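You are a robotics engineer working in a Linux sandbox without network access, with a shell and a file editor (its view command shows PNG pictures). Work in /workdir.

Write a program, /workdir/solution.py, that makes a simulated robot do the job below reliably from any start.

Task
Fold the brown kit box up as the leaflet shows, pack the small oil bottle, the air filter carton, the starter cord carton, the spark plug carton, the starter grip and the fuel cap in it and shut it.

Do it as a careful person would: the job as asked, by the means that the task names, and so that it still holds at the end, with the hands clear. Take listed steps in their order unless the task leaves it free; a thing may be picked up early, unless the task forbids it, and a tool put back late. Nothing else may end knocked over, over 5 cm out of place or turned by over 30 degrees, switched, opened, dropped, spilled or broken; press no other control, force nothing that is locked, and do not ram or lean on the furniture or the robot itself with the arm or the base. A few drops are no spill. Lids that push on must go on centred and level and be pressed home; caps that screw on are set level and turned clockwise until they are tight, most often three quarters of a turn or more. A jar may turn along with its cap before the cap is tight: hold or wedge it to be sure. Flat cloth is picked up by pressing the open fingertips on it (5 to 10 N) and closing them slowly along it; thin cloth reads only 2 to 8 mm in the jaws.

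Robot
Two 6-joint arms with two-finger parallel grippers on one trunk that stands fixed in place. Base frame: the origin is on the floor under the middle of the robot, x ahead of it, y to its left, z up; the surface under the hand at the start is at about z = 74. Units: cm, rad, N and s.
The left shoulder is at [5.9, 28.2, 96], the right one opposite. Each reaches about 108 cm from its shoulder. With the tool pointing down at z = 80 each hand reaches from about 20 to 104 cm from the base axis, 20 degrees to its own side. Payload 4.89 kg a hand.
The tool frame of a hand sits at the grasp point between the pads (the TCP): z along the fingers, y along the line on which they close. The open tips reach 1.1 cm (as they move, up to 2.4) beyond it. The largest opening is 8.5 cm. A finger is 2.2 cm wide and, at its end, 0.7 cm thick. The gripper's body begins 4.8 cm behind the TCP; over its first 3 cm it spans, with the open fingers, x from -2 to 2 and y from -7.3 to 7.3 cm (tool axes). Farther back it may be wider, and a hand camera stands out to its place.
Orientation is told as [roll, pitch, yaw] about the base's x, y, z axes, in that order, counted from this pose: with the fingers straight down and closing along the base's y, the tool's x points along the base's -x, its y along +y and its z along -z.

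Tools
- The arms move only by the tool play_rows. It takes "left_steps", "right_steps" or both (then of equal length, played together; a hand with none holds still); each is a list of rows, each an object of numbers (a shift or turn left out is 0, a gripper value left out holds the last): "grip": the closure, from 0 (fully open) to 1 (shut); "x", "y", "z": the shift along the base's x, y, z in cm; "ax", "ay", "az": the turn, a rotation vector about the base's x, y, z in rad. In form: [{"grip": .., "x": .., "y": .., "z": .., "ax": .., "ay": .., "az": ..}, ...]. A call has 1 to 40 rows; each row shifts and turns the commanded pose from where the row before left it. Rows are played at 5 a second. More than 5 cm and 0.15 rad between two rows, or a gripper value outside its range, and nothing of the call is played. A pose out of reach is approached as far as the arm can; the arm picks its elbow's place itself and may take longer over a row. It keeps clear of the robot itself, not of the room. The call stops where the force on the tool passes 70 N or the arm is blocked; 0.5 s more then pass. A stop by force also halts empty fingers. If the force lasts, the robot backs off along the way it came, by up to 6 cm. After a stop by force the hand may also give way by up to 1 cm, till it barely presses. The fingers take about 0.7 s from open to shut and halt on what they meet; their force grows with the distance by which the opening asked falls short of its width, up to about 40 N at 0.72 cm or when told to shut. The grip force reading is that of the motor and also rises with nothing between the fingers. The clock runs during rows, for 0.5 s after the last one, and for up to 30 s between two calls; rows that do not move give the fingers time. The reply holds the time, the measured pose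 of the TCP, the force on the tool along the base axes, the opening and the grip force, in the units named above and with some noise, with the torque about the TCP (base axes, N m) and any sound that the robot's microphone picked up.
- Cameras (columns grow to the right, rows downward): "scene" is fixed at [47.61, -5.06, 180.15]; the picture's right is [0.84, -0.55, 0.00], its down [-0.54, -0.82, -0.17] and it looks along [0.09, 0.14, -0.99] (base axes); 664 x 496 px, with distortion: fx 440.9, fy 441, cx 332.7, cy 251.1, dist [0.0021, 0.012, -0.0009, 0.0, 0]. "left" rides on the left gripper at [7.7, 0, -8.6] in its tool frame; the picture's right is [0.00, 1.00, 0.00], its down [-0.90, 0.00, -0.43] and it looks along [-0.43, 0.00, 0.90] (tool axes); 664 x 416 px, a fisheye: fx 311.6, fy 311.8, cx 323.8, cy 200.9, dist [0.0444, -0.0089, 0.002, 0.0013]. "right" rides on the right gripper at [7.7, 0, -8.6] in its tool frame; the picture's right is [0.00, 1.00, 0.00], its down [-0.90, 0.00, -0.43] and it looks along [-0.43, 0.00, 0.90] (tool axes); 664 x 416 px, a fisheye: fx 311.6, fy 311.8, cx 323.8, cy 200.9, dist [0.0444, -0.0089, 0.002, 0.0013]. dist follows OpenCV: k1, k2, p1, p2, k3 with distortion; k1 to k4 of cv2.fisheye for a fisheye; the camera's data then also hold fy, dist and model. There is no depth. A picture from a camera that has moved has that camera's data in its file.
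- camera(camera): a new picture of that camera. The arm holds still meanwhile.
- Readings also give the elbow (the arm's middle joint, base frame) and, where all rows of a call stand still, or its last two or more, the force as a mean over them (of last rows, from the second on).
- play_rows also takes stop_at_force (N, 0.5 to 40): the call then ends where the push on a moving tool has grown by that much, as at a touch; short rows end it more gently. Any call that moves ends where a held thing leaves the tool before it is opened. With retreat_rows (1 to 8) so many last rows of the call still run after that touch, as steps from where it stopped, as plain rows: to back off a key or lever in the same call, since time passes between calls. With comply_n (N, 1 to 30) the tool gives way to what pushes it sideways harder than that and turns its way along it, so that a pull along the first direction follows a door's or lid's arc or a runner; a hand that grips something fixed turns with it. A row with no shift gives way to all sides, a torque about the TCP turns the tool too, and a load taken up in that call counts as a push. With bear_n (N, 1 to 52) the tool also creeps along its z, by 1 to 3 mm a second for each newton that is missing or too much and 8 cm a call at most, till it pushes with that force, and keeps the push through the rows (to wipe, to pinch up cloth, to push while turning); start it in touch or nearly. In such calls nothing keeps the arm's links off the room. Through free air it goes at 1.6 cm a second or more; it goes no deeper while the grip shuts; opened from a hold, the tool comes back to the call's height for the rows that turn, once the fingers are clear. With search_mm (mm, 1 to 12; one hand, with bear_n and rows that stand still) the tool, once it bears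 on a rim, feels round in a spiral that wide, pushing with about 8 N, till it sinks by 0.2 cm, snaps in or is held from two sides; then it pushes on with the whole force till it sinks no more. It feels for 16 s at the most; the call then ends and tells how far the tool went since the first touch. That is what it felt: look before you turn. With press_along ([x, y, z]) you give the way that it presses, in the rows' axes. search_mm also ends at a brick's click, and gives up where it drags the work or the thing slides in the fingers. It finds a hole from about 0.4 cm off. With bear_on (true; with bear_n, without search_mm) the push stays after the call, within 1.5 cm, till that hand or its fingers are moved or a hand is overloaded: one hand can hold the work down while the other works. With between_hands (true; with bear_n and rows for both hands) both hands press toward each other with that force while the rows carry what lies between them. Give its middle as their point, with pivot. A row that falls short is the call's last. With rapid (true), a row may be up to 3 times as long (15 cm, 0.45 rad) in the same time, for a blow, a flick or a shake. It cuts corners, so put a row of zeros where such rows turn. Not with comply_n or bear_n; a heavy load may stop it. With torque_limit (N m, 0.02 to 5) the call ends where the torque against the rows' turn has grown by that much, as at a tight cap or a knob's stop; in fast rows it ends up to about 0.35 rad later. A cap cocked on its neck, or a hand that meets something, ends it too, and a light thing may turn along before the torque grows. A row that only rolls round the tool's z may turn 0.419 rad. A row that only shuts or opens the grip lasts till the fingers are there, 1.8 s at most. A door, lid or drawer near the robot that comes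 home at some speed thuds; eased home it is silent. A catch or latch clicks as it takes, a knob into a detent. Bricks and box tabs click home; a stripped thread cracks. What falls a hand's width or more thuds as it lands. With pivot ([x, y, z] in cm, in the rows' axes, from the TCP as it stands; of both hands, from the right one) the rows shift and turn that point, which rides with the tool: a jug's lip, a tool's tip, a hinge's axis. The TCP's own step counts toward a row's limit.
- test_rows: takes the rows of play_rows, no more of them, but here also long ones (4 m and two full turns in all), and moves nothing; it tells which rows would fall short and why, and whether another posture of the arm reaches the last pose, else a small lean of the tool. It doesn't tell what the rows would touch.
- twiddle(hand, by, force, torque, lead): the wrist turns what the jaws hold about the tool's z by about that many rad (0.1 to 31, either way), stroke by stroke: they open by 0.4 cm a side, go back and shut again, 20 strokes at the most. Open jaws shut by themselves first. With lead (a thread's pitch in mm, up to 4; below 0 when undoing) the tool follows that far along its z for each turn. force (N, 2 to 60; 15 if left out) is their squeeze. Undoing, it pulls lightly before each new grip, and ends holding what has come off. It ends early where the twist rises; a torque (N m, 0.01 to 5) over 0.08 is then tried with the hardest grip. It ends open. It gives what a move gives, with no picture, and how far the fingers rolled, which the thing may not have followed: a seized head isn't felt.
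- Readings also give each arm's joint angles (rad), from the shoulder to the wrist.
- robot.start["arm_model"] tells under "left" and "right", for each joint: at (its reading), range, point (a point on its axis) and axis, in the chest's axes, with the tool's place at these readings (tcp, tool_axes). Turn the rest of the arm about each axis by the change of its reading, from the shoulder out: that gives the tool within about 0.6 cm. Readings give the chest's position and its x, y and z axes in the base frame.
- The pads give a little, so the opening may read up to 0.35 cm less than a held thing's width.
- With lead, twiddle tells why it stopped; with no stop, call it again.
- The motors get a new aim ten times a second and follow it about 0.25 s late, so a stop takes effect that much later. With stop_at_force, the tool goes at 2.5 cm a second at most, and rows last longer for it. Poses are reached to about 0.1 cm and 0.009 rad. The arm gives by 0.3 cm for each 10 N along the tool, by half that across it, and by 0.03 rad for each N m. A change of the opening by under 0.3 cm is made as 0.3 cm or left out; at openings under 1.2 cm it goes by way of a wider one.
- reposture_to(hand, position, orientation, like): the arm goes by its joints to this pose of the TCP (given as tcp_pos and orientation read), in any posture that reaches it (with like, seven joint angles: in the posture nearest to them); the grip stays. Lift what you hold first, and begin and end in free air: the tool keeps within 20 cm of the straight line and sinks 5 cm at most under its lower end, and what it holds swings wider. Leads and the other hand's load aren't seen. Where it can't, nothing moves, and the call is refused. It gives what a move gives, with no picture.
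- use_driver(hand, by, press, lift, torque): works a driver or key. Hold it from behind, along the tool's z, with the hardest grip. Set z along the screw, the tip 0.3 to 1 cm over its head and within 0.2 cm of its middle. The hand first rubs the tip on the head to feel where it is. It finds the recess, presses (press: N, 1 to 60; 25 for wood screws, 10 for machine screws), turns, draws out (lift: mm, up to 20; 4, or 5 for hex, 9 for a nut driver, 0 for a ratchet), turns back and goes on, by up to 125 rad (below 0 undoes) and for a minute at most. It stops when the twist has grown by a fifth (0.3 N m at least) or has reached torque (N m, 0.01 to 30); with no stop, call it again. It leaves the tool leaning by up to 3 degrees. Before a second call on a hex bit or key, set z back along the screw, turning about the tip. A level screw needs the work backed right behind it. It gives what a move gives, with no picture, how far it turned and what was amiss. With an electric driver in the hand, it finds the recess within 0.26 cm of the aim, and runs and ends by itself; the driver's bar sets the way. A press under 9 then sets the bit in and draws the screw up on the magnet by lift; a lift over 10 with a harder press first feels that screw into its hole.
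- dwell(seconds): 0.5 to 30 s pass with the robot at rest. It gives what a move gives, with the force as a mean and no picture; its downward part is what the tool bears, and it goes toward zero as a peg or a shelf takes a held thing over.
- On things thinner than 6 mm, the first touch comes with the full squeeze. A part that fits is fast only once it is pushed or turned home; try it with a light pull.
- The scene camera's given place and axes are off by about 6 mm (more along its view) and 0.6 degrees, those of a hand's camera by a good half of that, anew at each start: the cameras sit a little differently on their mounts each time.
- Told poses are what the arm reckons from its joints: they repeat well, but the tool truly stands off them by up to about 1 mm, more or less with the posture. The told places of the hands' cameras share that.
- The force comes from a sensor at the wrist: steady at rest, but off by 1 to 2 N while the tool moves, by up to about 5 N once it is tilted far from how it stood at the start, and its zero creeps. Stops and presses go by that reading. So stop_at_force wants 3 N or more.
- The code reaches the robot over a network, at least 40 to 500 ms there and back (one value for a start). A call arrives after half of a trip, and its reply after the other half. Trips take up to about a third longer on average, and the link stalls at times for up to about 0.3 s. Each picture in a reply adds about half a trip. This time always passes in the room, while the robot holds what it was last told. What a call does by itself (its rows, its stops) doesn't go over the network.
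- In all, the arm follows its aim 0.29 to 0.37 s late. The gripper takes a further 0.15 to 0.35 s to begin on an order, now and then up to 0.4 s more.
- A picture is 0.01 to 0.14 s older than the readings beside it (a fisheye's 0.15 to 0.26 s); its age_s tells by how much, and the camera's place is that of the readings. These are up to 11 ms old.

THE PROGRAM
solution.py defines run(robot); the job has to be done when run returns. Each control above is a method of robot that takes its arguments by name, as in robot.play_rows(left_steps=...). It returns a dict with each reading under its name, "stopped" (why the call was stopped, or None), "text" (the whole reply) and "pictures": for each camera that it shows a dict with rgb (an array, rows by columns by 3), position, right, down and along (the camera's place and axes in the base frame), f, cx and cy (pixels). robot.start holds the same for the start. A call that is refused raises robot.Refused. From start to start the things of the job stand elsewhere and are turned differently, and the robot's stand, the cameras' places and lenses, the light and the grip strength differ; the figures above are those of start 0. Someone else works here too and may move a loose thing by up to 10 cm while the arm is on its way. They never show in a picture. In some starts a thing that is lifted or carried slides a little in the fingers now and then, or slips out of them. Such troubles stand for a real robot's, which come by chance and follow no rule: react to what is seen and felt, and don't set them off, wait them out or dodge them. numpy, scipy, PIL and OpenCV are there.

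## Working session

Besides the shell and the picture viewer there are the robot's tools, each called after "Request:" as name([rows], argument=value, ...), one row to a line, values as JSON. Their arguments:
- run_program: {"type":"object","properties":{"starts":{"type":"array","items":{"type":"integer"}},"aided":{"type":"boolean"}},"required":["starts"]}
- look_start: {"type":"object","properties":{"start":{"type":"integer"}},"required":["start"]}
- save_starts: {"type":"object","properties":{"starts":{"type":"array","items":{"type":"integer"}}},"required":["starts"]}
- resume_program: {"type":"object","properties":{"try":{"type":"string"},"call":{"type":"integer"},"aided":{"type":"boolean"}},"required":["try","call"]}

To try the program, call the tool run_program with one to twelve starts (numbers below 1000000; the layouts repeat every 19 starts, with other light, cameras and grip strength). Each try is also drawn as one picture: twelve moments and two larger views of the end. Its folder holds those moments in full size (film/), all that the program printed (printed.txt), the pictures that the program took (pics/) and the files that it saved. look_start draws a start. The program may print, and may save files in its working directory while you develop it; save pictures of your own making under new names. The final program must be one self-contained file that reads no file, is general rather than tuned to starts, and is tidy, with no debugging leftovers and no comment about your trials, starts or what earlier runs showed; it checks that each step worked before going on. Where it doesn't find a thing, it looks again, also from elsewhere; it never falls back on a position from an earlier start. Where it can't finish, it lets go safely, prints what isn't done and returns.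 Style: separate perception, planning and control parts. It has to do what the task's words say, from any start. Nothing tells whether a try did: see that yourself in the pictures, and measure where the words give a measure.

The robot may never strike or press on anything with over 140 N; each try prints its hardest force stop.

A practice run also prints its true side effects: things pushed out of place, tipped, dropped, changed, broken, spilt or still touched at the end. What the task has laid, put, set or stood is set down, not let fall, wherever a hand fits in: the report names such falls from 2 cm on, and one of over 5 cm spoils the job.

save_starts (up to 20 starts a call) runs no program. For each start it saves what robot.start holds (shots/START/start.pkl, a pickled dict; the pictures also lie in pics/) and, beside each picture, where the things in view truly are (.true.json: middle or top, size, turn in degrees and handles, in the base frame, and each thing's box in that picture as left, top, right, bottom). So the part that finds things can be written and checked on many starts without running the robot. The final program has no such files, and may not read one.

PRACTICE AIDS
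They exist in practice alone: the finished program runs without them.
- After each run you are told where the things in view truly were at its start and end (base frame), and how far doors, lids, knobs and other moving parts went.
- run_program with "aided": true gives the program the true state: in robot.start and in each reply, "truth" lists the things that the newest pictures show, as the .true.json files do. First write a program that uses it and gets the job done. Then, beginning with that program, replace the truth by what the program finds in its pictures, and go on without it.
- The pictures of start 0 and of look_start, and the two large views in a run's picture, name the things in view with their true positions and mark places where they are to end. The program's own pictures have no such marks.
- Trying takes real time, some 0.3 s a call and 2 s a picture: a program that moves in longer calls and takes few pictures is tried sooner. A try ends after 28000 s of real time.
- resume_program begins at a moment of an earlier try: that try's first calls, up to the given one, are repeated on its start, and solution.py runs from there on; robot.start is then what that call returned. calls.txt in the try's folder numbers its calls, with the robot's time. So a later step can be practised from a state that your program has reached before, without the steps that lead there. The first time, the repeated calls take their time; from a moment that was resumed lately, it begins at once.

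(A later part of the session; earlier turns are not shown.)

```bash
cd /workdir; cat src/c_plan.py
```

```text
# ----------------------------------------------------------------------------
# Planning: poses of the hand
# ----------------------------------------------------------------------------

def hand_down(camera, lean=0.0, toward=0.0):
    """Fingers down and the camera at the heading `camera`, then leant toward another heading."""
    x = heading(camera)
    upright = np.column_stack([x, np.cross(-W, x), -W])
    return turn(np.cross(W, heading(toward)), lean) @ upright


def half_span(rotation, direction, gap=0.0):
    """How far the fingertips spread from their middle in a direction."""
    x, y, _ = np.abs(direction @ rotation)
    return x * FINGER_WIDTH / 2 + y * (gap / 2 + FINGER_THICK)


def tips_at(point, rotation, gap=0.0):
    """The pose that has the fingertips' middle over a point and their lowest corner at its height."""
    middle = np.asarray(point, float) + W * half_span(rotation, W, gap)
    return pose(middle - rotation[:, 2] * tip_reach(gap), rotation)


def above(matrix, height):
    """The same pose with the TCP at this height."""
    return shifted(matrix, W * (height - matrix[2, 3]))


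def wrist_turn(start, end):
    """The poses on the way to `end`; the wrist's stop bars any turn in which the camera passes the robot's forward direction."""
    first, last = (np.degrees(np.arctan2(matrix[1, 0], matrix[0, 0])) % 360 for matrix in (start, end))
    if abs(last - first) < 170:
        return [end]
    return [pose((start[:3, 3] + end[:3, 3]) / 2, hand_down((first + last) / 2)), end]


def outward(hand):
    """The sign of y on a hand's own side."""
    return 1 if hand == 'left' else -1


SURVEYS = (  # rounds of the left hand's stations: x, y, z and the camera's heading
    ((70, 22, 110, 270), (60, 24, 112, 180), (70, 32, 110, 90)),
    ((52, 40, 108, 180), (82, 38, 108, 180), (66, 42, 108, 100)),
    ((72, 18, 116, 200), (50, 30, 110, 250), (84, 26, 108, 130)))
FRONT_LOOK = pose((0.0, -9.0, 28.0), hand_down(-90))
LID_LOOK = pose((0.0, 19.5, 28.0), hand_down(90))


def survey_pose(hand, station):
    x, y, z, camera = station
    return pose((x, y * outward(hand), z), hand_down(camera * outward(hand)))


def parking_pose(hand, frame):
    return pose((frame.x + 2, 42 * outward(hand), TABLE_Z + 24), hand_down(135 * outward(hand)))


# ----------------------------------------------------------------------------
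# Planning: room to work (base frame)
# ----------------------------------------------------------------------------

BLANK_MIDDLE = 7.0 * V
SLIDE_SPOTS = [(0.0, -9.0, 0.0), (0.0, 23.0, 0.0)]
FINGER_SPOTS = [(su * u, v, 0.0) for su in (1, -1) for u, v in ((17.6, 0.0), (17.6, 4.0), (16.3, 25.5), (2.0, -24.0), (2.0, 35.0))]


def working_frame(frame, table_edge):
    """The nearest place at which the blank lies square to the robot, in reach and clear of the leaflet.

    Its near wing juts over the table's edge there, which would else be in the way of the finger that lifts it.
    """
    middle = np.clip(frame.points(BLANK_MIDDLE)[1] * frame.side, -7.0, 1.0)
    return BoxFrame(table_edge + 13.0, (middle + BLANK_MIDDLE[1]) * frame.side, -90.0 * frame.side)


def well_placed(frame, goal):
    (front, _, _), (lid, across, _) = travel(frame, goal).reshape(2, 3)
    return abs(front) < 1.4 and -0.9 < lid < 1.2 and abs(across) < 2.0


def frames_between(start, goal, count, share=1.0):
    """The blank's places on a share of its way, as it slides and turns about its middle."""
    frames = []
    for part in np.linspace(0, share, count + 1)[1:]:
        angle = start.heading + part * wrap(goal.heading - start.heading)
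        middle = (1 - part) * start.points(BLANK_MIDDLE) + part * goal.points(BLANK_MIDDLE)
        frames.append(BoxFrame(*(middle - BLANK_MIDDLE[1] * heading(angle))[:2], angle))
    return frames


def travel(start, end):
    """How far the two spots by which the blank is slid move from one of its places to another."""
    return (end.points(SLIDE_SPOTS) - start.points(SLIDE_SPOTS)).ravel()


def working_area(start, goal):
    """The polygon that the blank sweeps and the fingers need round it."""
    points = [frame.points(BLANK.points) for frame in [start] + frames_between(start, goal, 4)] + [goal.points(FINGER_SPOTS)]
    return cv2.convexHull(np.vstack(points)[:, :2].astype(np.float32))


def footprint(part, found):
    """The corners and the sides' middles of the oblong that a part covers."""
    corners = block(-part.length / 2, part.length / 2, -part.width / 2, part.width / 2) @ turn(W, found.heading)[:2, :2].T + found.xy
    return np.vstack([corners, (corners + np.roll(corners, 1, 0)) / 2])


def clearance(area, part, found):
    """How far a part lies outside a polygon."""
    return min(-cv2.pointPolygonTest(area, tuple(map(float, point)), True) for point in footprint(part, found))


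def free_spot(area, table_edge, part, found, others):
    """The nearest place for a part, on its own side, that is clear of the working area and the other parts."""
    spots = [Found(table_edge + x, y * np.sign(found.y), found.heading, found.match) for x in range(7, 31) for y in range(20, 53)]
    spots.sort(key=lambda spot: np.linalg.norm(spot.xy - found.xy))
    for room, spacing in ((4.5, 9.5), (3.0, 8.0)):
        for spot in spots:
            if all(np.linalg.norm(spot.xy - other.xy) > spacing for other in others) and clearance(area, part, spot) > room:
                return spot
    raise Trouble(f'no free spot for the {part.name}')


# ----------------------------------------------------------------------------
# Planning: taking and placing the parts (base frame)
# ----------------------------------------------------------------------------

SLOTS = {  # u, v and the direction of the part's length
    BOTTLE: (-4.5, 3.0, 0), FILTER: (6.2, 2.6, 0), CORD: (-5.8, -2.85, 90),
    PLUG: (1.8, -2.15, 90), GRIP: (6.1, -3.05, 90), CAP: (-1.8, -2.3, 0)}
GRASP_LEVEL = 0.5
UPRIGHT_REACH = 89.0


@dataclass(frozen=True)
class Grasp:
    """How a hand takes a part: the tool's pose, and how far the part's middle lies from it toward the camera."""
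    hand: str
    part: Part
    pose: np.ndarray
    offset: float
    floor: float

    @property
    def upright(self):
        return self.pose[2, 2] < -0.9999

    @property
    def hover(self):
        return shifted(self.pose, -10.0 * self.pose[:3, 2])


def leaning(hand, xy):
    """How far, and toward which heading, a hand has to lean to reach a place on the table."""
    back = np.array([6.0, 42.0 * outward(hand)]) - xy
    return np.interp(np.linalg.norm(back) - UPRIGHT_REACH, [0, 8, 11, 14.5, 16.5], [0, 20, 30, 45, 58]), np.degrees(np.arctan2(back[1], back[0]))


def plan_grasp(hand, part, found, floor):
    """Across the part's width, with the camera turned away from the leaflet."""
    liked = 150 * outward(hand)
    camera = liked if part.round else liked + wrap(found.heading - liked, 180)
    point = np.r_[found.xy, TABLE_Z + floor + GRASP_LEVEL] + part.grasp * heading(found.heading)
    rotation = hand_down(camera, *leaning(hand, point[:2]))
    return Grasp(hand, part, tips_at(point, rotation, part.width), -part.grasp * cosd(found.heading - camera), floor)


def plan_hook(hand, part, found):
    """The shut fingers behind a part that is too far out, and the pull that brings it within an upright hand's reach."""
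    _, back = leaning(hand, found.xy)
    depth = abs(cosd(found.heading - back)) * part.length / 2 + abs(sind(found.heading - back)) * part.width / 2
    point = np.r_[found.xy, TABLE_Z + GRASP_LEVEL] - (depth + 1.4) * heading(back)
    pull = next(length for length in range(30) if not leaning(hand, found.xy + length * heading(back)[:2])[0]) + 1.5
    return tips_at(point, hand_down(back - 90 * outward(hand), leaning(hand, point[:2])[0], back)), pull * heading(back)


def slot_pose(grasp, frame):
    """The tool's pose with the part on the box's floor at its own place."""
    u, v, direction = SLOTS[grasp.part]
    camera = direction * (1 if grasp.hand == frame.lid_hand else -1)
    point = np.array([u, v, CARD + GRASP_LEVEL]) - grasp.offset * heading(camera)
    return frame.tool_pose(tips_at(point, hand_down(camera), grasp.part.width))


def floor_under(found, frame):
    """The height of what a part lies on: card within the box's bottom, else the table."""
    u, v, _ = frame.local(np.r_[found.xy, TABLE_Z])
    return CARD if abs(u) < HALF_WIDTH and abs(v) < HALF_DEPTH else 0.0


def is_packed(part, found, frame):
    """Whether a part lies at its place and leaves room for the lid's wings and flap."""
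    u, v, direction = SLOTS[part]
    askew = 0.0 if part.round else wrap(found.heading - frame.heading - 90 - direction, 180)
    outline = frame.local(np.c_[footprint(part, found), np.zeros(8)])
    at_place = np.linalg.norm(outline.mean(0)[:2] - (u, v)) < 1.2 and abs(askew) < 15
    return at_place and abs(outline[:, 0]).max() < 9.7 and outline[:, 1].min() > -7.0


def route(start, end, height, table_edge):
    """Poses from one place to over another at a height over the table, keeping in front of the leaflet."""
    start, end = above(start, max(start[2, 3], TABLE_Z + height)), above(end, TABLE_Z + height)
    if np.linalg.norm(start[:2, 3] - end[:2, 3]) < 8:
        return [start, end]
    leave, arrive = (shifted(matrix, U * min(0.0, table_edge + 28 - matrix[0, 3])) for matrix in (start, end))
    return [start, leave, *wrist_turn(leave, arrive), end]


def over_lid(poses, frame):
    """A route in short stages, lifted where it passes the raised lid."""
    stages = poses[:1]
    for start, end in zip(poses, poses[1:]):
        count = int(np.linalg.norm(difference(start, end)[:3]) / 4.0) + 1
        stages += [between(start, end, (k + 1) / count) for k in range(count)]

    def lowest(matrix):
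        u, v, _ = frame.local(matrix[:3, 3])
        return TABLE_Z + 21.5 - 1.5 * np.hypot(max(abs(u) - 15.5, 0), max(abs(v - 22.0) - 9.0, 0))

    return [above(matrix, max(matrix[2, 3], lowest(matrix))) for matrix in stages]


# ----------------------------------------------------------------------------
# Planning: the folds (box frame)
# ----------------------------------------------------------------------------

RUB_GAP, RUB_PRESS = 7.0, 0.55


@dataclass(frozen=True)
class Panel:
    """A panel that hinges at `crease` (on the table) and lies along `out` while it is flat.

    One with a second crease across it would buckle there, so the push on its edge has to `ease` off as it rises.
    """
    crease: np.ndarray
    out: np.ndarray
    length: float
    camera: float
    ease: float = 0.0

    def finger(self, rotation, distance, height):
        """Shut fingers with their leading face this far out from the crease."""
        return tips_at(self.crease + self.out * (distance + half_span(rotation, self.out)) + W * height, rotation)

    def pad(self, distance, level):
        """Open jaws across the panel, the outer finger's pad this far out and this high, the other clear of the card."""
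        rotation = hand_down(self.camera, 4.0, np.degrees(np.arctan2(self.out[1], self.out[0])))
        return tips_at(self.crease + self.out * (distance - RUB_GAP / 2) + W * level, rotation, RUB_GAP)

    def approach(self, height, level):
        """Comes down to the table beside the flat panel and closes in on its edge."""
        beside, touching = self.pad(self.length + 0.9, level), self.pad(self.length - 0.2, level)
        return [Way(above(beside, height), gap=RUB_GAP, rest=0.2), Way(above(beside, 4)), Way(beside, 10), Way(touching, 4)]

    def rub_up(self, start, end):
        """The arc from `start` along which the pad, pressed toward the crease, takes the edge up by friction."""
        radius, ways = self.length - RUB_PRESS, []
        for angle in range(8, end + 1, 8):
            eased = radius + np.interp(angle, [8, 24, 44, 60], [0, self.ease, self.ease, self.ease / 2])
            ways.append(Way(shifted(start, eased * (self.out * cosd(angle) + W * sind(angle)) - radius * self.out), 2.0 if angle < 45 else 3.5))
        return ways

    def let_back(self, arc):
        """Follows the edge back down the arc and leaves it."""
        return [Way(way.pose, 10) for way in arc[-2:5:-2]] + [Way(shifted(arc[4].pose, self.out * 0.3 + W * 0.3), 10),
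                                                              Way(shifted(arc[2].pose, self.out * 1.8 + W * 0.6), 10)]

    def push_at(self, rotation, angle, press=0.0, overlap=1.1):
        """The pose that holds the panel at an angle, with the fingers reaching below its edge."""
        reach = self.length if angle <= 90 else self.length - overlap
        distance = reach * cosd(angle) + CARD / 2 * sind(angle) - press
        height = CARD / 2 * (1 - cosd(angle)) + reach * sind(angle) - (overlap if angle <= 90 else 0)
        return self.finger(rotation, distance, max(height, 0.0))

    def push_over(self, now, rotation, end, hold, back):
        """Takes a panel that stands a little open on to the angle `end`, holds it there to set the crease and eases it back."""
        start = self.push_at(rotation, 16, -1.0)
        ways = [Way(above(now, 8)), Way(above(start, 8), gap=0.0), Way(start, 10)]
        ways += [Way(self.push_at(rotation, angle, np.interp(angle, [29, 75], [0.35, 0.0])), 7)
                 for angle in np.linspace(16, end, int((end - 16) / 11) + 2)]
        ways += [Way(ways[-1].pose, rest=hold)] + [Way(self.push_at(rotation, angle), 10) for angle in np.linspace(end, back, 5)[1:]]
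        return ways + [Way(above(ways[-1].pose, 11))]


def side_panel(su, v):
    return Panel(np.array([su * HALF_WIDTH, v, 0.0]), su * U, WALL, 90)


def wing_panel(su, v):
    return Panel(np.array([su * LID_HALF, v, 0.0]), su * U, WING, 90)


INNER_PANEL = Panel(-LID_V * V, -V, WALL_TOP + INNER_WALL, 0, ease=0.3)
FLAP_PANEL = Panel(FLAP_V * V, V, FLAP, 0)


def plan_press(point, rotation, press, gap=0.0, level=CARD):
    """Bears down on the card with the fingertips."""
    touch = tips_at(np.r_[point, level], rotation, gap)
    return [Way(above(touch, 11), gap=gap), Way(shifted(touch, W * 0.6)), Way(shifted(touch, -W * press), 5)]


def plan_ear(su, sv, pinch=1.7):
    """Sweeps an ear round with one finger and pinches it toward its side, so that it sets square.

    The sweep begins low and far out: a push higher up tips the side wall in, and the ear then catches on the card below it.
    """
    rotation, gap = hand_down(90 * sv), 5.0

    def jaws(across, along, width, height=2.8):
        return tips_at([su * (HALF_WIDTH + across), sv * (EAR_V + along), height], rotation, width)

    def sweeping(angle):
        radius, height = np.interp(angle, [45, 80], [3.8, 3.0]), np.interp(angle, [45, 80], [1.2, 2.8])
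        return jaws(0.2 + gap / 2 + FINGER_THICK * cosd(angle) - radius * sind(angle), radius * cosd(angle) + FINGER_WIDTH / 2, gap, height)

    start = shifted(sweeping(0), su * U * 2.5)
    ways = [Way(above(start, 10), gap=0.0, rest=0.4), Way(shifted(start, W * 0.3)), Way(shifted(start, W * 0.3), gap=gap, rest=0.6)]
    ways += [Way(sweeping(angle), 6) for angle in (0, 22, 45, 62, 78, 90)]
    ways += [Way(jaws(-0.3, -0.1, gap), 7), Way(jaws(-1.6, -0.4, gap), 7, rest=0.4)]
    ways += [Way(jaws(-1.0, -1.3, 3.2), 5, gap=3.2), Way(jaws(0.35 - pinch / 2, -2.3, pinch), 3, gap=pinch, rest=2.0)]
    return ways + [Way(above(ways[-1].pose, 10), 12)]


def slope(angle):
    """The direction of a front panel that stands at this angle to its flat place."""
    return -V * cosd(angle) + W * sind(angle)


def wall_top(angle):
    return np.array([0.0, -HALF_DEPTH, CARD / 2]) + WALL * slope(angle)


def forking(wall, bend, depth=2.2, gap=CARD):
    """The jaws round the inner wall, their tips `depth` from the front wall's top."""
    tips = wall_top(wall) + depth * slope(wall + bend)
    rotation = hand_down(0, 90 - wall - bend, -90)
    return pose(tips - rotation[:, 2] * tip_reach(gap), rotation)


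def plan_fork():
    """Takes the curled-up inner wall between the fingers."""
    return [Way(above(forking(0, 48, 8, 3), 11), gap=3.0), Way(forking(0, 48, 8, 3), rest=0.4), Way(forking(0, 48, 2.35, 3), 10),
            Way(forking(0, 48, 2.2, 1.5), gap=1.5, rest=0.6), Way(forking(0, 48), gap=0.0, rest=0.8)]


def plan_front_crease():
    """Stands the front wall up by the inner wall to set its crease, eases it back and lets go."""
    ways = [Way(forking(wall, bend), 6) for wall, bend in ((10, 45), (20, 40), (35, 35), (50, 27), (65, 20), (80, 12), (88, 8))]
    ways += [Way(ways[-1].pose, rest=3.0), Way(forking(70, 20), 8), Way(forking(52, 28), 8, rest=0.4)]
    return ways + [Way(forking(52, 28, 2.2, 4.5), gap=4.5, rest=0.6), Way(forking(52, 28, 7.5, 4.5), 12)]


def rolling(wall, bend, lean, gap, radius):
    """The inner finger's tip on the inner wall, which is bent from the front wall by `bend`."""
    rotation = hand_down(0, lean, -90)
    along, normal = slope(wall + bend), slope(wall + bend - 90)
    contact = wall_top(wall) + WALL_TOP * slope(wall + min(bend, 90)) + (radius - WALL_TOP) * along + CARD / 2 * normal
    inward = -rotation[:, 1]
    corner = gap / 2 + (FINGER_THICK if inward @ normal < 0 else 0)
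    return pose(contact - inward * corner - rotation[:, 2] * tip_reach(gap), rotation)


def plan_roll():
    """Rolls the inner wall over the ears with one finger, the other backing the front wall, and squeezes the two walls."""
    start = shifted(rolling(45, 32, 15, 4.5, 4.1), -V * 2.2)
    ways = [Way(above(start, 14.5), gap=4.5), Way(start, rest=0.4)]
    ways += [Way(rolling(wall, bend, lean, 4.5, radius), 6) for wall, bend, lean, radius in (
        (50, 35, 15, 4.1), (62, 42, 15, 4.1), (77, 48, 18, 4.1), (89, 54, 20, 4.1), (90, 67, 20, 4.1),
        (90, 80, 20, 4.1), (90, 93, 20, 4.1), (90, 108, 15, 4.2), (90, 124, 8, 4.4))]
    ways += [Way(ways[-1].pose, rest=0.4), Way(rolling(90, 143, 0, 3.8, 5.2), 4, gap=3.8), Way(rolling(90, 156, 0, 2.9, 5.2), 3, gap=2.9, rest=0.6)]
    return ways + [Way(squeezing(3.5), 2, gap=3.5, rest=0.4)]


def squeezing(gap, lean=0.0):
    """The jaws across the front wall and the foot of the inner wall."""
    return tips_at((0.0, -HALF_DEPTH - CARD + gap / 2, CARD + 0.3), hand_down(0, lean, -90), gap)


def rising(angle):
    """The direction of a back panel that is turned by this angle from its flat place."""
    return V * cosd(angle) + W * sind(angle)


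def lid_hinge(wall):
    return np.array([0.0, HALF_DEPTH, CARD / 2]) + WALL * rising(wall)


def pinching(wall, lid, flap, depth=2.0, gap=CARD):
    """The jaws round the flap, their tips `depth` from its crease."""
    tips = lid_hinge(wall) + LID * rising(wall + lid) + depth * rising(wall + lid + flap)
    rotation = hand_down(0, 90 - wall - lid - flap, 90)
    return pose(tips - rotation[:, 2] * tip_reach(gap), rotation)


def plan_pinch():
    """Takes the creased flap between the fingers."""
    start = pinching(0, 0, 57, 8, 2.4)
    return [Way(above(start, 12), gap=2.4), Way(start, rest=0.4), Way(pinching(0, 0, 57, 2.0, 2.4), 8, rest=0.4),
            Way(pinching(0, 0, 57), gap=0.0, rest=0.8)]


def plan_back_crease():
    """Stands the back wall up by the flap to set its crease, eases it back and lets go."""
    ways = [Way(pinching(wall, np.interp(wall, [25, 60], [0, 7]), np.interp(wall, [0, 90], [57, 16])), 8)
            for wall in (8, 16, 24, 32, 40, 48, 56, 64, 72, 80, 87)]
    ways += [Way(ways[-1].pose, rest=2.4)] + [Way(pinching(wall, 8, flap), 12) for wall, flap in ((75, 30), (62, 40), (50, 48))]
    return ways + [Way(ways[-1].pose, rest=0.4), Way(pinching(50, 8, 48, 2.0, 4), gap=4.0, rest=0.6), Way(pinching(50, 8, 48, 7, 4), 12)]


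def closing(wall, lid, radius, lean, gap=8.3):
    """The front one of the open fingertips on the lid's outer face, `radius` from its hinge."""
    normal, rotation = rising(wall + lid - 90), hand_down(0, lean, 90)
    contact = lid_hinge(wall) + radius * rising(wall + lid) + CARD / 2 * normal
    corner = gap / 2 + (FINGER_THICK if rotation[:, 1] @ normal < 0 else 0)
    return pose(contact - rotation[:, 1] * corner - rotation[:, 2] * tip_reach(gap), rotation)


def straddling(lid, gap=8.3):
    """One fingertip on the lid and the other behind the back wall."""
    lean = np.interp(lid, [50, 64, 90], [45, 38, 18])
    return closing(90, lid, (gap * cosd(lean) - 0.15) / sind(lid), lean, gap)


def plan_lid_push():
    """Reaches under the raised lid from behind, pushes the back wall upright and the lid most of the way down."""
    start = closing(22, 0, 14, 50, 5.0)
    ways = [Way(pose((0, 33, 24), hand_down(45)), gap=5.0), Way(shifted(start, V * 7 + W * 5)), Way(shifted(start, V * 3)), Way(start, 10)]
    ways += [Way(closing(36, 0, 12.5, 50, 5.0), 10), Way(closing(50, 3, 12, 50), 10, gap=8.3)]
    ways += [Way(closing(*stage), 10) for stage in ((62, 4, 12, 48), (76, 5, 12, 45), (90, 5, 12, 45),
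                                                    (90, 15, 11.5, 45), (90, 25, 10, 45), (90, 36, 8.5, 45))]
    return ways + [Way(straddling(lid), 5) for lid in (50, 56, 62)]


def tucking(lid, flap, overlap):
    """The side of the shut fingers on the flap's edge, their tips `overlap` beyond it."""
    rotation = hand_down(0, 22, -90)
    edge = lid_hinge(90) + LID * rising(90 + lid) + FLAP * rising(90 + lid + flap) + CARD / 2 * rising(lid + flap)
    return pose(edge + rotation[:, 1] * FINGER_THICK + rotation[:, 2] * (overlap - tip_reach(0)), rotation)
```

```bash
cd /workdir; cat src/d_control.py; sed -n 1,270p src/e_job.py
```

```text
# ----------------------------------------------------------------------------
# Control: the arms
# ----------------------------------------------------------------------------

class Arms:
    """Turns waypoints into rows and keeps track of the readings and the commanded poses."""
    ROW_TIME, ROW_TURN, CALL_ROWS, GIVE = 0.2, 0.14, 40, 0.015

    def __init__(self, robot):
        self.robot = robot
        self.readings = dict(robot.start)
        self.aim = {hand: self.measured(hand) for hand in HANDS}
        self.adrift = set(HANDS)
        self.clicks = 0

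    def measured(self, hand):
        rotation = Rotation.from_euler('xyz', self.readings[hand + '_orientation']).as_matrix()
        return pose(self.readings[hand + '_tcp_pos'], rotation @ TOOL_DOWN)

    def force(self, hand):
        return np.array(self.readings[hand + '_contact_force'])

    def gap(self, hand):
        return self.readings[hand + '_finger_gap']

    def picture(self, hand):
        """A picture from a hand's camera, once the hand has come to rest in free air."""
        for _ in range(4):
            before = self.measured(hand)
            reply = self.robot.camera(camera=hand)
            self.readings.update(reply)
            if np.linalg.norm(difference(before, self.measured(hand))[:3]) < 0.04:
                break
        self.aim[hand] = self.measured(hand)
        return reply['pictures'][hand]

    def follow(self, paths, carrying=False, **options):
        """Plays the hands' waypoints together. Tells whether an asked-for force stop came."""
        lines = {hand: self._samples(hand, ways) for hand, ways in paths.items()}
        while any(lines.values()):
            length = max(map(len, lines.values()))
            lines = {hand: line + [(line[-1][0], None)] * (length - len(line)) for hand, line in lines.items()}
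            stop = self._play({hand: line[:self.CALL_ROWS] for hand, line in lines.items()}, options)
            if stop is None:
                self.aim.update({hand: line[:self.CALL_ROWS][-1][0] for hand, line in lines.items()})
                lines = {hand: line[self.CALL_ROWS:] for hand, line in lines.items()}
                continue
            intended, self.aim, self.adrift = self.aim, {hand: self.measured(hand) for hand in HANDS}, set(HANDS)
            if 'stop_at_force' in options and 'as was asked' in stop:
                return True
            if 'left the tool' not in stop:
                raise Trouble(stop)
            if carrying:
                raise Slip(stop)
            row = int(re.search(r'row (\d+)', stop).group(1))
            lines = {hand: self._rejoined(hand, lines.get(hand, [(intended[hand], None)] * row), row) for hand in HANDS}
        for hand in paths:
            if 'bear_n' in options:
                self.adrift.add(hand)
                self.aim[hand] = shifted(self.measured(hand), -self.GIVE * self.force(hand))
            elif hand in self.adrift and np.linalg.norm(self.force(hand)) < 2.0:
                self.adrift.remove(hand)
                self.aim[hand] = self.measured(hand)
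        return False

    def _play(self, lines, options):
        """One call of the robot. Returns why it ended early, or None."""
        reply = self.robot.play_rows(**{hand + '_steps': self._rows(hand, line) for hand, line in lines.items()}, **options)
        self.readings.update(reply)
        notes = reply['text'].splitlines()
        self.clicks += sum(note.count('click') for note in notes if note.startswith('heard'))
        return reply['stopped'] or next((note for note in notes if 'out of reach' in note), None)

    def _samples(self, hand, ways):
        """One pose and opening (or None) for each row."""
        samples, last = [], self.aim[hand]
        for way in ways:
            line = []
            for target in wrist_turn(last, way.pose):
                step = difference(last, target)
                count = int(np.ceil(max(np.linalg.norm(step[:3]) / (way.speed * self.ROW_TIME),
                                        np.linalg.norm(step[3:]) / self.ROW_TURN, 1e-3)))
                line += [between(last, target, (k + 1) / count) for k in range(count)]
                last = target
            line += [last] * int(round(way.rest / self.ROW_TIME))
            samples += [(line[0], way.gap)] + [(matrix, None) for matrix in line[1:]]
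        return samples

    def _rows(self, hand, samples):
        rows, last = [], self.aim[hand]
        for target, gap in samples:
            rows.append(dict(zip(('x', 'y', 'z', 'ax', 'ay', 'az'), difference(last, target).tolist())))
            if gap is not None:
                rows[-1]['grip'] = float(np.clip(1 - gap / MAX_GAP, 0, 1))
            last = target
        return rows

    def _rejoined(self, hand, line, done):
        """What is left of a path after a harmless stop, from where the hand stands."""
        gaps = [gap for _, gap in line[:done] if gap is not None]
        return self._samples(hand, [Way(line[done - 1][0], gap=gaps[-1] if gaps else None)]) + line[done:]


# ----------------------------------------------------------------------------
# Control: keeping track of the box and the parts
# ----------------------------------------------------------------------------

class Bench:
    """The arms at the table, and what is known of where things lie."""

    def __init__(self, robot):
        self.arms = Arms(robot)
        self.cameras = {hand: Camera() for hand in HANDS}
        self.table_edge = self.frame = self.first_sighting = None
        self.parts = {}
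        self.lid_raised = False

    @property
    def front(self):
        return self.frame.front_hand

    @property
    def lid(self):
        return self.frame.lid_hand

    def move(self, paths, **options):
        """Plays waypoints that are given in the box frame."""
        return self.arms.follow({hand: [replace(way, pose=self.frame.tool_pose(way.pose)) for way in ways]
                                 for hand, ways in paths.items()}, **options)

    def at(self, hand):
        return self.frame.local_pose(self.arms.aim[hand])

    def raised(self, hand, height=11.0):
        """A waypoint in the box frame straight above the hand, at this height at least."""
        return Way(above(self.at(hand), max(height, self.at(hand)[2, 3])))

    def route(self, hand, end, height, speed=22.0):
        """Waypoints in the base frame from where a hand is to over a pose, round the leaflet and over the lid."""
        poses = route(self.arms.aim[hand], end, height, self.table_edge)
        return [Way(matrix, speed) for matrix in (over_lid(poses, self.frame) if self.lid_raised else poses)]

    def withdraw(self, hand):
        """Eases a hand's grip and takes it straight up."""
        here = self.arms.aim[hand]
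        self.arms.follow({hand: [Way(here, gap=self.arms.gap(hand) + 1.0, rest=0.8), Way(above(here, max(here[2, 3], TABLE_Z + 24)), 10)]})

    def view(self, hand):
        return View(self.arms.picture(hand), self.cameras[hand])

    def look_round(self, stations, hands=HANDS):
        """Views of the whole table from high above it."""
        self.arms.follow({hand: [Way(above(self.arms.aim[hand], max(self.arms.aim[hand][2, 3], TABLE_Z + 22)))] for hand in hands})
        views = []
        for station in stations:
            self.arms.follow({hand: [Way(survey_pose(hand, station), gap=MAX_GAP, rest=0.6)] for hand in hands})
            views += [self.view(hand) for hand in hands]
        return views

    def survey(self):
        """Finds the table's edge, the flat blank and the parts, and learns the cameras' mounts."""
        views = []
        for stations in SURVEYS:
            views += self.look_round(stations)
            if self.frame is None and not self._find_blank(views):
                continue
            self._note_parts(views, [part for part in PARTS if part not in self.parts])
            if len(self.parts) == len(PARTS):
                break
        if self.frame is None:
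            raise Trouble('the flat box was not found')

    def _find_blank(self, views):
        self.table_edge = find_table_edge(views)
        if self.table_edge is None:
            return False
        rough = search_box(views, (BLANK,), (self.table_edge + 5, -30), (self.table_edge + 40, 30), range(0, 360, 3))
        sighting = Sighting(list(views), (BLANK,), rough)
        fit_box([sighting], calibrate=True)
        if support(views, sighting.frame, BLANK) < 0.6:
            return False
        self.frame, self.first_sighting = sighting.frame, sighting
        for camera in self.cameras.values():
            learn_colours(camera, views, self.table_edge, self.frame)
        return True

    def _note_parts(self, views, parts):
        for part in parts:
            found = find_part(views, part, (self.table_edge, -62), (self.table_edge + 65, 62), 0.16)
            if found is not None:
                self.parts[part] = found

    def search_part(self, part):
        """Looks for a part that isn't where it was, from one round of stations after another."""
        self.parts.pop(part, None)
        for stations in SURVEYS:
            self._note_parts(self.look_round(stations), [part])
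            if part in self.parts:
                return
        raise Trouble(f'the {part.name} was not found')

    def look(self, *hands, shift=(0.0, 0.0, 0.0)):
        """Views of the box from its two ends."""
        stations = {self.front: FRONT_LOOK, self.lid: LID_LOOK}
        self.move({hand: [self.raised(hand), Way(shifted(stations[hand], np.array(shift)), gap=MAX_GAP, rest=0.6)] for hand in hands})
        return [self.view(hand) for hand in hands]

    def sharpen(self, views, *outlines):
        """Corrects the box's place on the edges in these views. Tells whether they bear it out."""
        sighting = Sighting(views, outlines, self.frame)
        fit_box([sighting])
        if min(support(views, sighting.frame, outline) for outline in outlines) < 0.6:
            return False
        self.frame = sighting.frame
        return True

    def locate_box(self, *outlines):
        """Finds the box with both hands, also where it isn't where it was. Returns the views."""
        for shift in ((0.0, 0.0, 0.0), (0.0, 0.0, 0.0), (3.0, 0.0, 8.0), (-4.0, 0.0, 8.0)):
            views, known = self.look(*HANDS, shift=shift), self.frame
            found = self.sharpen(views, *outlines)
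            if not found:
                middle = np.array([known.x, known.y])
                self.frame = search_box(views, outlines, middle - 15, middle + 15, known.heading + np.arange(-36, 37, 3))
                found = self.sharpen(views, *outlines)
            if not found:
                self.frame = known
            elif np.hypot(self.frame.x - known.x, self.frame.y - known.y) < 5.0:
                return views
        raise Trouble('the box was not found again')


# ----------------------------------------------------------------------------
# Control: handling the parts
# ----------------------------------------------------------------------------

class Packer:
    """Moves the parts out of the way and into the box."""
    TRIES = 4

    def __init__(self, bench):
        self.bench, self.arms = bench, bench.arms
        self.holding = None

    def clear_working_area(self):
        """Sets aside the parts that lie where the blank or the fingers have to go."""
        bench = self.bench
        area = working_area(bench.frame, working_frame(bench.frame, bench.table_edge))
        for part in PARTS:
            for _ in range(self.TRIES):
                if part not in bench.parts or clearance(area, part, bench.parts[part]) > 1.5:
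                    break
                self._attempt(lambda: self._set_aside(self._take(part), area))
            else:
                raise Trouble(f'the {part.name} stays in the way')

    def gather(self):
        """Draws the parts that lie far out nearer, while nothing stands in the way."""
        for part in list(self.bench.parts):
            if not self._plan(part).upright:
                self._reach(part)

    def pack(self):
        """Puts each part at its place in the tray, and checks at the end that they all still lie there."""
        bench = self.bench
        bench.locate_box(TRAY)
        for part in PARTS:
            self._pack(part)
        views = bench.locate_box(TRAY)
        for part in PARTS:
            if not self._seen_packed(views, part):
                self._sight(part)
                if not is_packed(part, bench.parts[part], bench.frame):
                    self._pack(part)

    def lower_held_part(self):
        """Brings a part that is still in the fingers straight down until it rests."""
        if self.holding:
            hand = self.holding.hand
            self.arms.follow({hand: [Way(above(self.arms.aim[hand], self.holding.pose[2, 3]), 2.5)]}, stop_at_force=4.0)

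    def _attempt(self, step):
        """Runs a step; after a slip the hand opens and rises, ready to look for the part."""
        try:
            return step()
        except Slip:
            hand, self.holding = self.holding.hand, None
            self.bench.move({hand: [self.bench.raised(hand, 14.0)]})
            return False

    def _pack(self, part):
        if not any(self._attempt(lambda: self._put_in(part)) for _ in range(self.TRIES)):
            raise Trouble(f'the {part.name} is not packed')

    def _put_in(self, part):
        bench = self.bench
        grasp = self._take(part)
        self._set_down(grasp, slot_pose(grasp, bench.frame), 11.0)
        self.arms.follow({grasp.hand: [Way(above(self.arms.aim[grasp.hand], TABLE_Z + 15), gap=MAX_GAP, rest=0.8)]})
        views = [bench.view(grasp.hand)] + bench.look(grasp.hand)
        bench.sharpen(views[1:], TRAY)
        return self._seen_packed(views, part)

    def _seen_packed(self, views, part):
        """Notes where these views show a part near its place in the tray. Tells whether it lies well."""
        bench = self.bench
        u, v, direction = SLOTS[part]
        slot = bench.frame.points([u, v, 0.0])[:2]
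        found = find_part(views, part, slot - 4, slot + 4, 0.08, CARD)
        bench.parts[part] = found or Found(*slot, bench.frame.heading + 90 + direction, 0.0)
        return found is not None and is_packed(part, found, bench.frame)

    def _set_aside(self, grasp, area):
        bench = self.bench
        found = bench.parts[grasp.part]
        spot = free_spot(area, bench.table_edge, grasp.part, found, [other for other in bench.parts.values() if other is not found])
        self._set_down(grasp, shifted(grasp.pose, np.r_[spot.xy - found.xy, -grasp.floor]), 7.0)
        bench.parts[grasp.part] = spot

    def _hover(self, grasp):
        """Parks the other hand and brings this one over a part."""
        bench, other = self.bench, next(hand for hand in HANDS if hand != grasp.hand)
        self.arms.follow({other: bench.route(other, parking_pose(other, bench.frame), 24.0)})
        ways = bench.route(grasp.hand, grasp.hover, 14.0)
        self.arms.follow({grasp.hand: [replace(ways[0], gap=MAX_GAP)] + ways[1:] + [Way(grasp.hover, rest=0.6)]})

    def _plan(self, part):
        found = self.bench.parts[part]
        return plan_grasp('left' if found.y > self.bench.frame.y else 'right', part, found, floor_under(found, self.bench.frame))

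    def _sight(self, part):
        """Looks at a part from right above it until it lies as it was expected to. Returns its grasp."""
        bench = self.bench
        for _ in range(2 * self.TRIES):
            searched = part not in bench.parts
            if searched:
                bench.search_part(part)
            expected, grasp = bench.parts[part], self._plan(part)
            self._hover(grasp)
            found = find_part([bench.view(grasp.hand)], part, expected.xy - 12, expected.xy + 12, 0.08, grasp.floor, searched)
            if found is None:
                del bench.parts[part]
                continue
            bench.parts[part] = found
            better = self._plan(part)
            step = difference(grasp.pose, better.pose)
            if better.hand == grasp.hand and np.linalg.norm(step[:3]) < 2.0 and np.linalg.norm(step[3:]) < 0.4:
                return better
        raise Trouble(f'the {part.name} could not be made out')

    def _reach(self, part):
        """Sights a part, and hooks it nearer as long as an upright hand doesn't reach it. Returns its grasp."""
        for _ in range(self.TRIES):
            grasp = self._sight(part)
            if grasp.upright:
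                return grasp
            hand, found = grasp.hand, self.bench.parts[part]
            behind, pull = plan_hook(hand, part, found)
            self.arms.follow({hand: [Way(shifted(behind, W * 8), gap=0.0, rest=0.4), Way(shifted(behind, W * 3), 12)]})
            self.arms.follow({hand: [Way(behind, 2.5)]}, stop_at_force=4.0)
            end = shifted(self.arms.aim[hand], pull)
            self.arms.follow({hand: [Way(end, 5), Way(shifted(end, W * 8), 10)]})
            self.bench.parts[part] = Found(*(found.xy + pull[:2]), found.heading, 0.0)
        raise Trouble(f'the {part.name} is out of reach')

    def _take(self, part):
        """Grips a part where it lies."""
        for _ in range(self.TRIES):
            grasp = self._reach(part)
            hand, over = grasp.hand, shifted(grasp.pose, W * (part.height + 0.5))
            self.arms.follow({hand: [Way(shifted(over, W * 3), gap=part.width + 1.6, rest=0.4), Way(over, 12)]})
```

```bash
cd /workdir; sed -n 270,530p src/e_job.py
```

```text
            self.arms.follow({hand: [Way(shifted(over, W * 3), gap=part.width + 1.6, rest=0.4), Way(over, 12)]})
            if not self.arms.follow({hand: [Way(grasp.pose, 2.5)]}, stop_at_force=5.0):
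                self.arms.follow({hand: [Way(grasp.pose, gap=part.width - 0.7, rest=1.0)]})
                if abs(self.arms.gap(hand) - part.width + 0.1) < 0.35:
                    self.holding = grasp
                    return grasp
            self.arms.follow({hand: [Way(self.arms.aim[hand], gap=max(self.arms.gap(hand), part.width) + 1.0, rest=0.6), Way(grasp.hover, 10)]})
        raise Trouble(f'the {part.name} could not be gripped')

    def _set_down(self, grasp, target, height):
        """Carries the held part to a pose, lowers it by feel and lets go."""
        hand = grasp.hand
        self.arms.follow({hand: self.bench.route(hand, target, height, 14.0)}, carrying=True)
        INHAND(self, grasp)
        self.arms.follow({hand: [Way(shifted(target, W * 3.0), 10)]}, carrying=True)
        self.arms.follow({hand: [Way(shifted(target, W * 0.4), 2.5), Way(shifted(target, -W * 0.05), 1.0)]}, carrying=True, stop_at_force=4.0)
        self.arms.follow({hand: [Way(self.arms.aim[hand], gap=grasp.part.width + 0.7, rest=0.8)]})
        self.holding = None
        self.arms.follow({hand: [Way(shifted(self.arms.aim[hand], W * 3), 8), Way(above(self.arms.aim[hand], TABLE_Z + 12))]})


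# ----------------------------------------------------------------------------
# Control: folding the box
# ----------------------------------------------------------------------------

class Folder:
    """Folds the box. One hand holds the card down while the other works."""
    TRIES = 3

    def __init__(self, bench):
        self.bench, self.arms = bench, bench.arms

    def square_blank(self):
        """Slides the blank under both hands' fingertips to its working place. It lags behind them, so they go farther."""
        bench, lead = self.bench, 1.2
        goal = working_frame(bench.frame, bench.table_edge)
        for _ in range(2 * self.TRIES):
            start = bench.frame
            self._slide(goal, lead)
            views = bench.locate_box(BLANK)
            if well_placed(bench.frame, goal):
                sighting = Sighting(views, (BLANK,), bench.frame)
                fit_box([bench.first_sighting, sighting], calibrate=True)
                bench.frame = sighting.frame
                return
            asked, made = travel(start, goal), travel(start, bench.frame)
            DBG('slide', lead, (asked @ made) / (asked @ asked) / lead)
            lead = np.clip(lead * (asked @ asked) / max(asked @ made, 0.1), 1.0, 2.0)
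        raise Trouble('the blank could not be slid to a working place')

    def _slide(self, goal, lead):
        bench, rotation = self.bench, hand_down(0, 8, 0)
        bench.move({hand: [bench.raised(hand, 16.0)] + plan_press(spot[:2], rotation, 0.65, MAX_GAP)
                    for hand, spot in zip((bench.front, bench.lid), SLIDE_SPOTS)})
        frames = frames_between(bench.frame, goal, int(lead * abs(travel(bench.frame, goal)).max() / 0.9) + 2, lead)
        self.arms.follow({hand: [Way(frame.tool_pose(bench.at(hand))) for frame in frames] for hand in HANDS})
        bench.frame = goal

    def _hold(self, hand, point, rotation, press=1.6, level=CARD):
        *approach, bearing = plan_press(point, rotation, press, level=level)
        self.bench.move({hand: [self.bench.raised(hand)] + approach})
        free = self.arms.force(hand)
        self.bench.move({hand: [bearing]})
        DBG('hold', press, self.arms.force(hand) - free)
        if (self.arms.force(hand) - free)[2] < 5 * press:
            raise Trouble('the hand that should hold the box down meets nothing')

    def _lift_edge(self, hand, panel, press=15.0, end=56):
        """Rubs a flat panel's edge up with one pad, so that it stays a little open."""
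        bench = self.bench
        for height, level in ((10.0, -0.1), (4.0, -0.2), (4.0, 0.0), (4.0, -0.1)):
            bench.move({hand: panel.approach(height, level)})
            bench.move({hand: [Way(bench.at(hand), rest=1.2)]}, bear_n=press, press_along=(bench.frame.axes @ -panel.out).tolist())
            arc = panel.rub_up(bench.at(hand), end)
            bench.move({hand: arc})
            loaded = self.arms.force(hand)
            bench.move({hand: panel.let_back(arc)})
            if np.linalg.norm(loaded - self.arms.force(hand)) > 2.0:
                return
        raise Trouble('a panel could not be lifted off the table')

    def _stand_up(self, lifted, pushed, rotation, end, hold, back, press=15.0):
        """Lifts a flat panel's edge at one place and pushes the panel over at another, so that it stays standing."""
        bench = self.bench
        self._lift_edge(bench.lid, lifted, press)
        bench.move({bench.lid: pushed.push_over(bench.at(bench.lid), rotation, end, hold, back)})

    def _fold_until_done(self, name, hand, fold, is_open, sides=(1, -1), shift=(0.0, 0.0, 0.0)):
        """Folds a panel on each side, looks at them and folds again those that are still open."""
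        for _ in range(self.TRIES):
            for su in sides:
                fold(su)
            view, = self.bench.look(hand, shift=shift)
            sides = [su for su in sides if is_open(view, su)]
            DBG('open', name, sides)
            if not sides:
                return
        raise Trouble(f'{name} does not stay folded')

    def fold_sides(self):
        """Stands both side walls up."""
        bench, rotation = self.bench, hand_down(90, 18, 90)

        def fold(su):
            bench.move({bench.lid: [Way(tips_at((0, 6, 9), rotation))]})
            self._stand_up(side_panel(su, 1.5), side_panel(su, 2.3), rotation, 165, 4.0, 75)
            bench.move({bench.lid: [Way(tips_at((0, 6, 9), rotation))]})

        self._hold(bench.front, (0, -1), hand_down(0, 40, -90))
        bench.sharpen(bench.look(bench.lid), BLANK)
        self._fold_until_done('a side wall', bench.lid, fold, lambda view, su: side_is_open(view, bench.frame, su), shift=-4 * V)

    def fold_ears(self):
        """Turns the back ears in, then the front ones."""
        bench = self.bench
        self._fold_ears(bench.lid, 1, FLAT_LID)
        bench.move({bench.front: [bench.raised(bench.front, 12.0), Way(tips_at((0, -16, 16), hand_down(-90)))]})
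        self._hold(bench.lid, (0, 2.3), hand_down(90, 26, 90))
        self._fold_ears(bench.front, -1, FLAT_FRONT)

    def _fold_ears(self, hand, sv, outline):
        bench = self.bench

        def is_open(view, su):
            bench.sharpen([view], outline)
            return ear_is_open(view, bench.frame, su, sv)

        bench.sharpen(bench.look(hand), outline)
        self._fold_until_done('an ear', hand, lambda su: bench.move({hand: plan_ear(su, sv)}), is_open)

    def fold_front(self):
        """Rolls the front wall over the ears and presses its tabs home."""
        bench, hand = self.bench, self.bench.front
        self._grip_inner_wall()
        bench.move({hand: plan_front_crease()})
        for _ in range(self.TRIES):
            clicks = self.arms.clicks
            self._roll_front()
            views = bench.look(hand)
            DBG('front', self.arms.clicks - clicks, round(support(views, bench.frame, FRONT_WALL, 0.4), 2), round(support(views, bench.frame, TRAY, 0.4), 2))
            if self.arms.clicks > clicks and support(views, bench.frame, FRONT_WALL, 0.4) > 0.6:
                return
        raise Trouble('the front wall does not lock')

    def _grip_inner_wall(self):
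        bench, hand = self.bench, self.bench.front
        for _ in range(self.TRIES):
            self._lift_edge(hand, INNER_PANEL, end=88)
            bench.move({hand: [bench.raised(hand, 10.0)] + plan_fork()})
            if self._holds_card(hand):
                return
            bench.move({hand: plan_fork()[1::-1]})
        raise Trouble('the inner wall could not be gripped')

    def _holds_card(self, hand):
        return self.arms.gap(hand) > 0.12

    def _roll_front(self):
        bench, hand = self.bench, self.bench.front
        bench.move({hand: plan_roll()})
        bench.move({hand: [Way(squeezing(2.2), 3, gap=0.0, rest=0.6)]})
        for _ in range(8):
            if self.arms.gap(hand) < 1.1:
                break
            bench.move({hand: [Way(squeezing(self.arms.gap(hand) - 0.5), 2, rest=0.6)]})
        bench.move({hand: [Way(bench.at(hand), rest=0.6), Way(bench.at(hand), gap=3.0, rest=1.0), bench.raised(hand, 12.0)]})
        bench.move({hand: plan_press((0, -7.8), hand_down(0), 0.3, level=5.5)})
        for force in (20, 35):
            bench.move({hand: [Way(bench.at(hand), rest=1.6)]}, bear_n=force)

    def crease_lid(self):
        """Stands the lid's two wings and its flap up while the lid lies flat."""
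        bench, hand, rotation = self.bench, self.bench.lid, hand_down(90, 18, 90)

        def fold_wing(su):
            bench.move({hand: [Way(tips_at((0, 28.5, 9), rotation))]})
            self._stand_up(wing_panel(su, 23.5), wing_panel(su, 24), rotation, 175 + 3 * su, 4.0, 80)
            bench.move({hand: [Way(tips_at((0, 28.5, 9), rotation))]})

        def fold_flap(_):
            bench.move({hand: [Way(tips_at((0, 33, 10), hand_down(0)), gap=RUB_GAP)]})
            self._stand_up(FLAP_PANEL, FLAP_PANEL, hand_down(0, 8, 90), 112, 1.0, 50, press=18.0)

        bench.locate_box(FLAT_LID, TRAY)
        bench.move({hand: [Way(pose((0, 31, 24), hand_down(90)))]})
        self._hold(bench.front, (0, 19.9), hand_down(0, 40, -90))
        self._fold_until_done('a wing', hand, fold_wing, lambda view, su: wing_is_open(view, bench.frame, su), shift=5 * V)
        self._hold(bench.front, (0, 17), hand_down(0, 40, -90), 1.7)
        self._fold_until_done('the flap', hand, fold_flap, lambda view, _: flap_is_open(view, bench.frame), (1,), 5 * V)

    def raise_lid(self):
        """Sets the back wall's crease, so that wall and lid stand off the table."""
        bench, hand = self.bench, self.bench.lid
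        self._hold(bench.front, (0, 4.3), hand_down(0, 30, -90), 1.3)
        for _ in range(self.TRIES):
            bench.move({hand: plan_pinch()})
            if self._holds_card(hand):
                bench.move({hand: plan_back_crease()})
                bench.lid_raised = True
                return
            bench.move({hand: plan_pinch()[1::-1]})
        raise Trouble('the flap could not be gripped')

    def shut_lid(self):
        """Shuts the lid, and looks whether it stays down with the hands off it."""
        bench = self.bench
        for _ in range(self.TRIES):
            self._tuck_lid_in()
            views = dict(zip(HANDS, bench.locate_box(TRAY)))
            if lid_is_shut(views[bench.front], views[bench.lid], bench.frame):
                return
        raise Trouble('the lid does not stay shut')

    def _tuck_lid_in(self):
        """One hand lowers the lid while the other tucks its flap in behind the front wall."""
        bench, front, lid = self.bench, self.bench.front, self.bench.lid
        self._hold(front, (0, -7.6), hand_down(0, 55, -90), 0.6, 5.4)
        bench.move({lid: plan_lid_push()})
        bench.move({front: [Way(shifted(bench.at(front), W * 1.5 - V), 8), Way(shifted(tucking(62, 50, 2.5), -V * 4))]})
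        bench.move({front: [Way(shifted(tucking(66, 50, 1.3), -V * 2))], lid: [Way(straddling(68), 3)]})
        bench.move({front: [Way(tucking(66, flap, 1.3), 5) for flap in (50, 62, 74, 86, 98, 110)]})
        for angle in (74, 79, 83):
            bench.move({front: [Way(shifted(tucking(66, 110, 1.3), -0.15 * (V + W)), 2.5)], lid: [Way(straddling(angle), 1.5)]})
        bench.move({front: [Way(shifted(bench.at(front), W * 0.5 - V * 2), 4), Way(tips_at((0, -10, 9), hand_down(0, 55, -90)))]})
        bench.move({lid: [Way(straddling(angle), 3) for angle in (87, 92)]})
        bench.move({front: plan_press((0, -6.6), hand_down(0, 55, -90), 0.6, level=5.4)[1:]})
        bench.move({front: [bench.raised(front, 16.0)],
                    lid: [Way(shifted(bench.at(lid), 1.5 * (V + W)), 6), Way(shifted(bench.at(lid), V * 6 + W * 10))]})


def run(robot):
    """Folds the tray, packs it and shuts it, step by step; a step that can't be finished ends the job."""
    bench = Bench(robot)
    packer, folder = Packer(bench), Folder(bench)
    steps = [('finding the box and the parts', bench.survey),
             ('making room', packer.clear_working_area),
             ('squaring the blank', folder.square_blank),
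             ('gathering the parts', packer.gather),
             ('folding the sides', folder.fold_sides),
             ('folding the ears', folder.fold_ears),
             ('folding the front wall', folder.fold_front),
             ('creasing the wings and the flap', folder.crease_lid),
             ('raising the lid', folder.raise_lid),
             ('packing', packer.pack),
             ('shutting the lid', folder.shut_lid)]
    for index, (_, step) in enumerate(steps):
        try:
            step()
        except (Trouble, robot.Refused) as trouble:
            print(f"Stopped because {trouble}. Not done: {', '.join(name for name, _ in steps[index:])}.")
            for release in (packer.lower_held_part, lambda: bench.withdraw('left'), lambda: bench.withdraw('right')):
                with suppress(Trouble, robot.Refused):
                    release()
            return
    print('The box is folded, packed and shut.')
```

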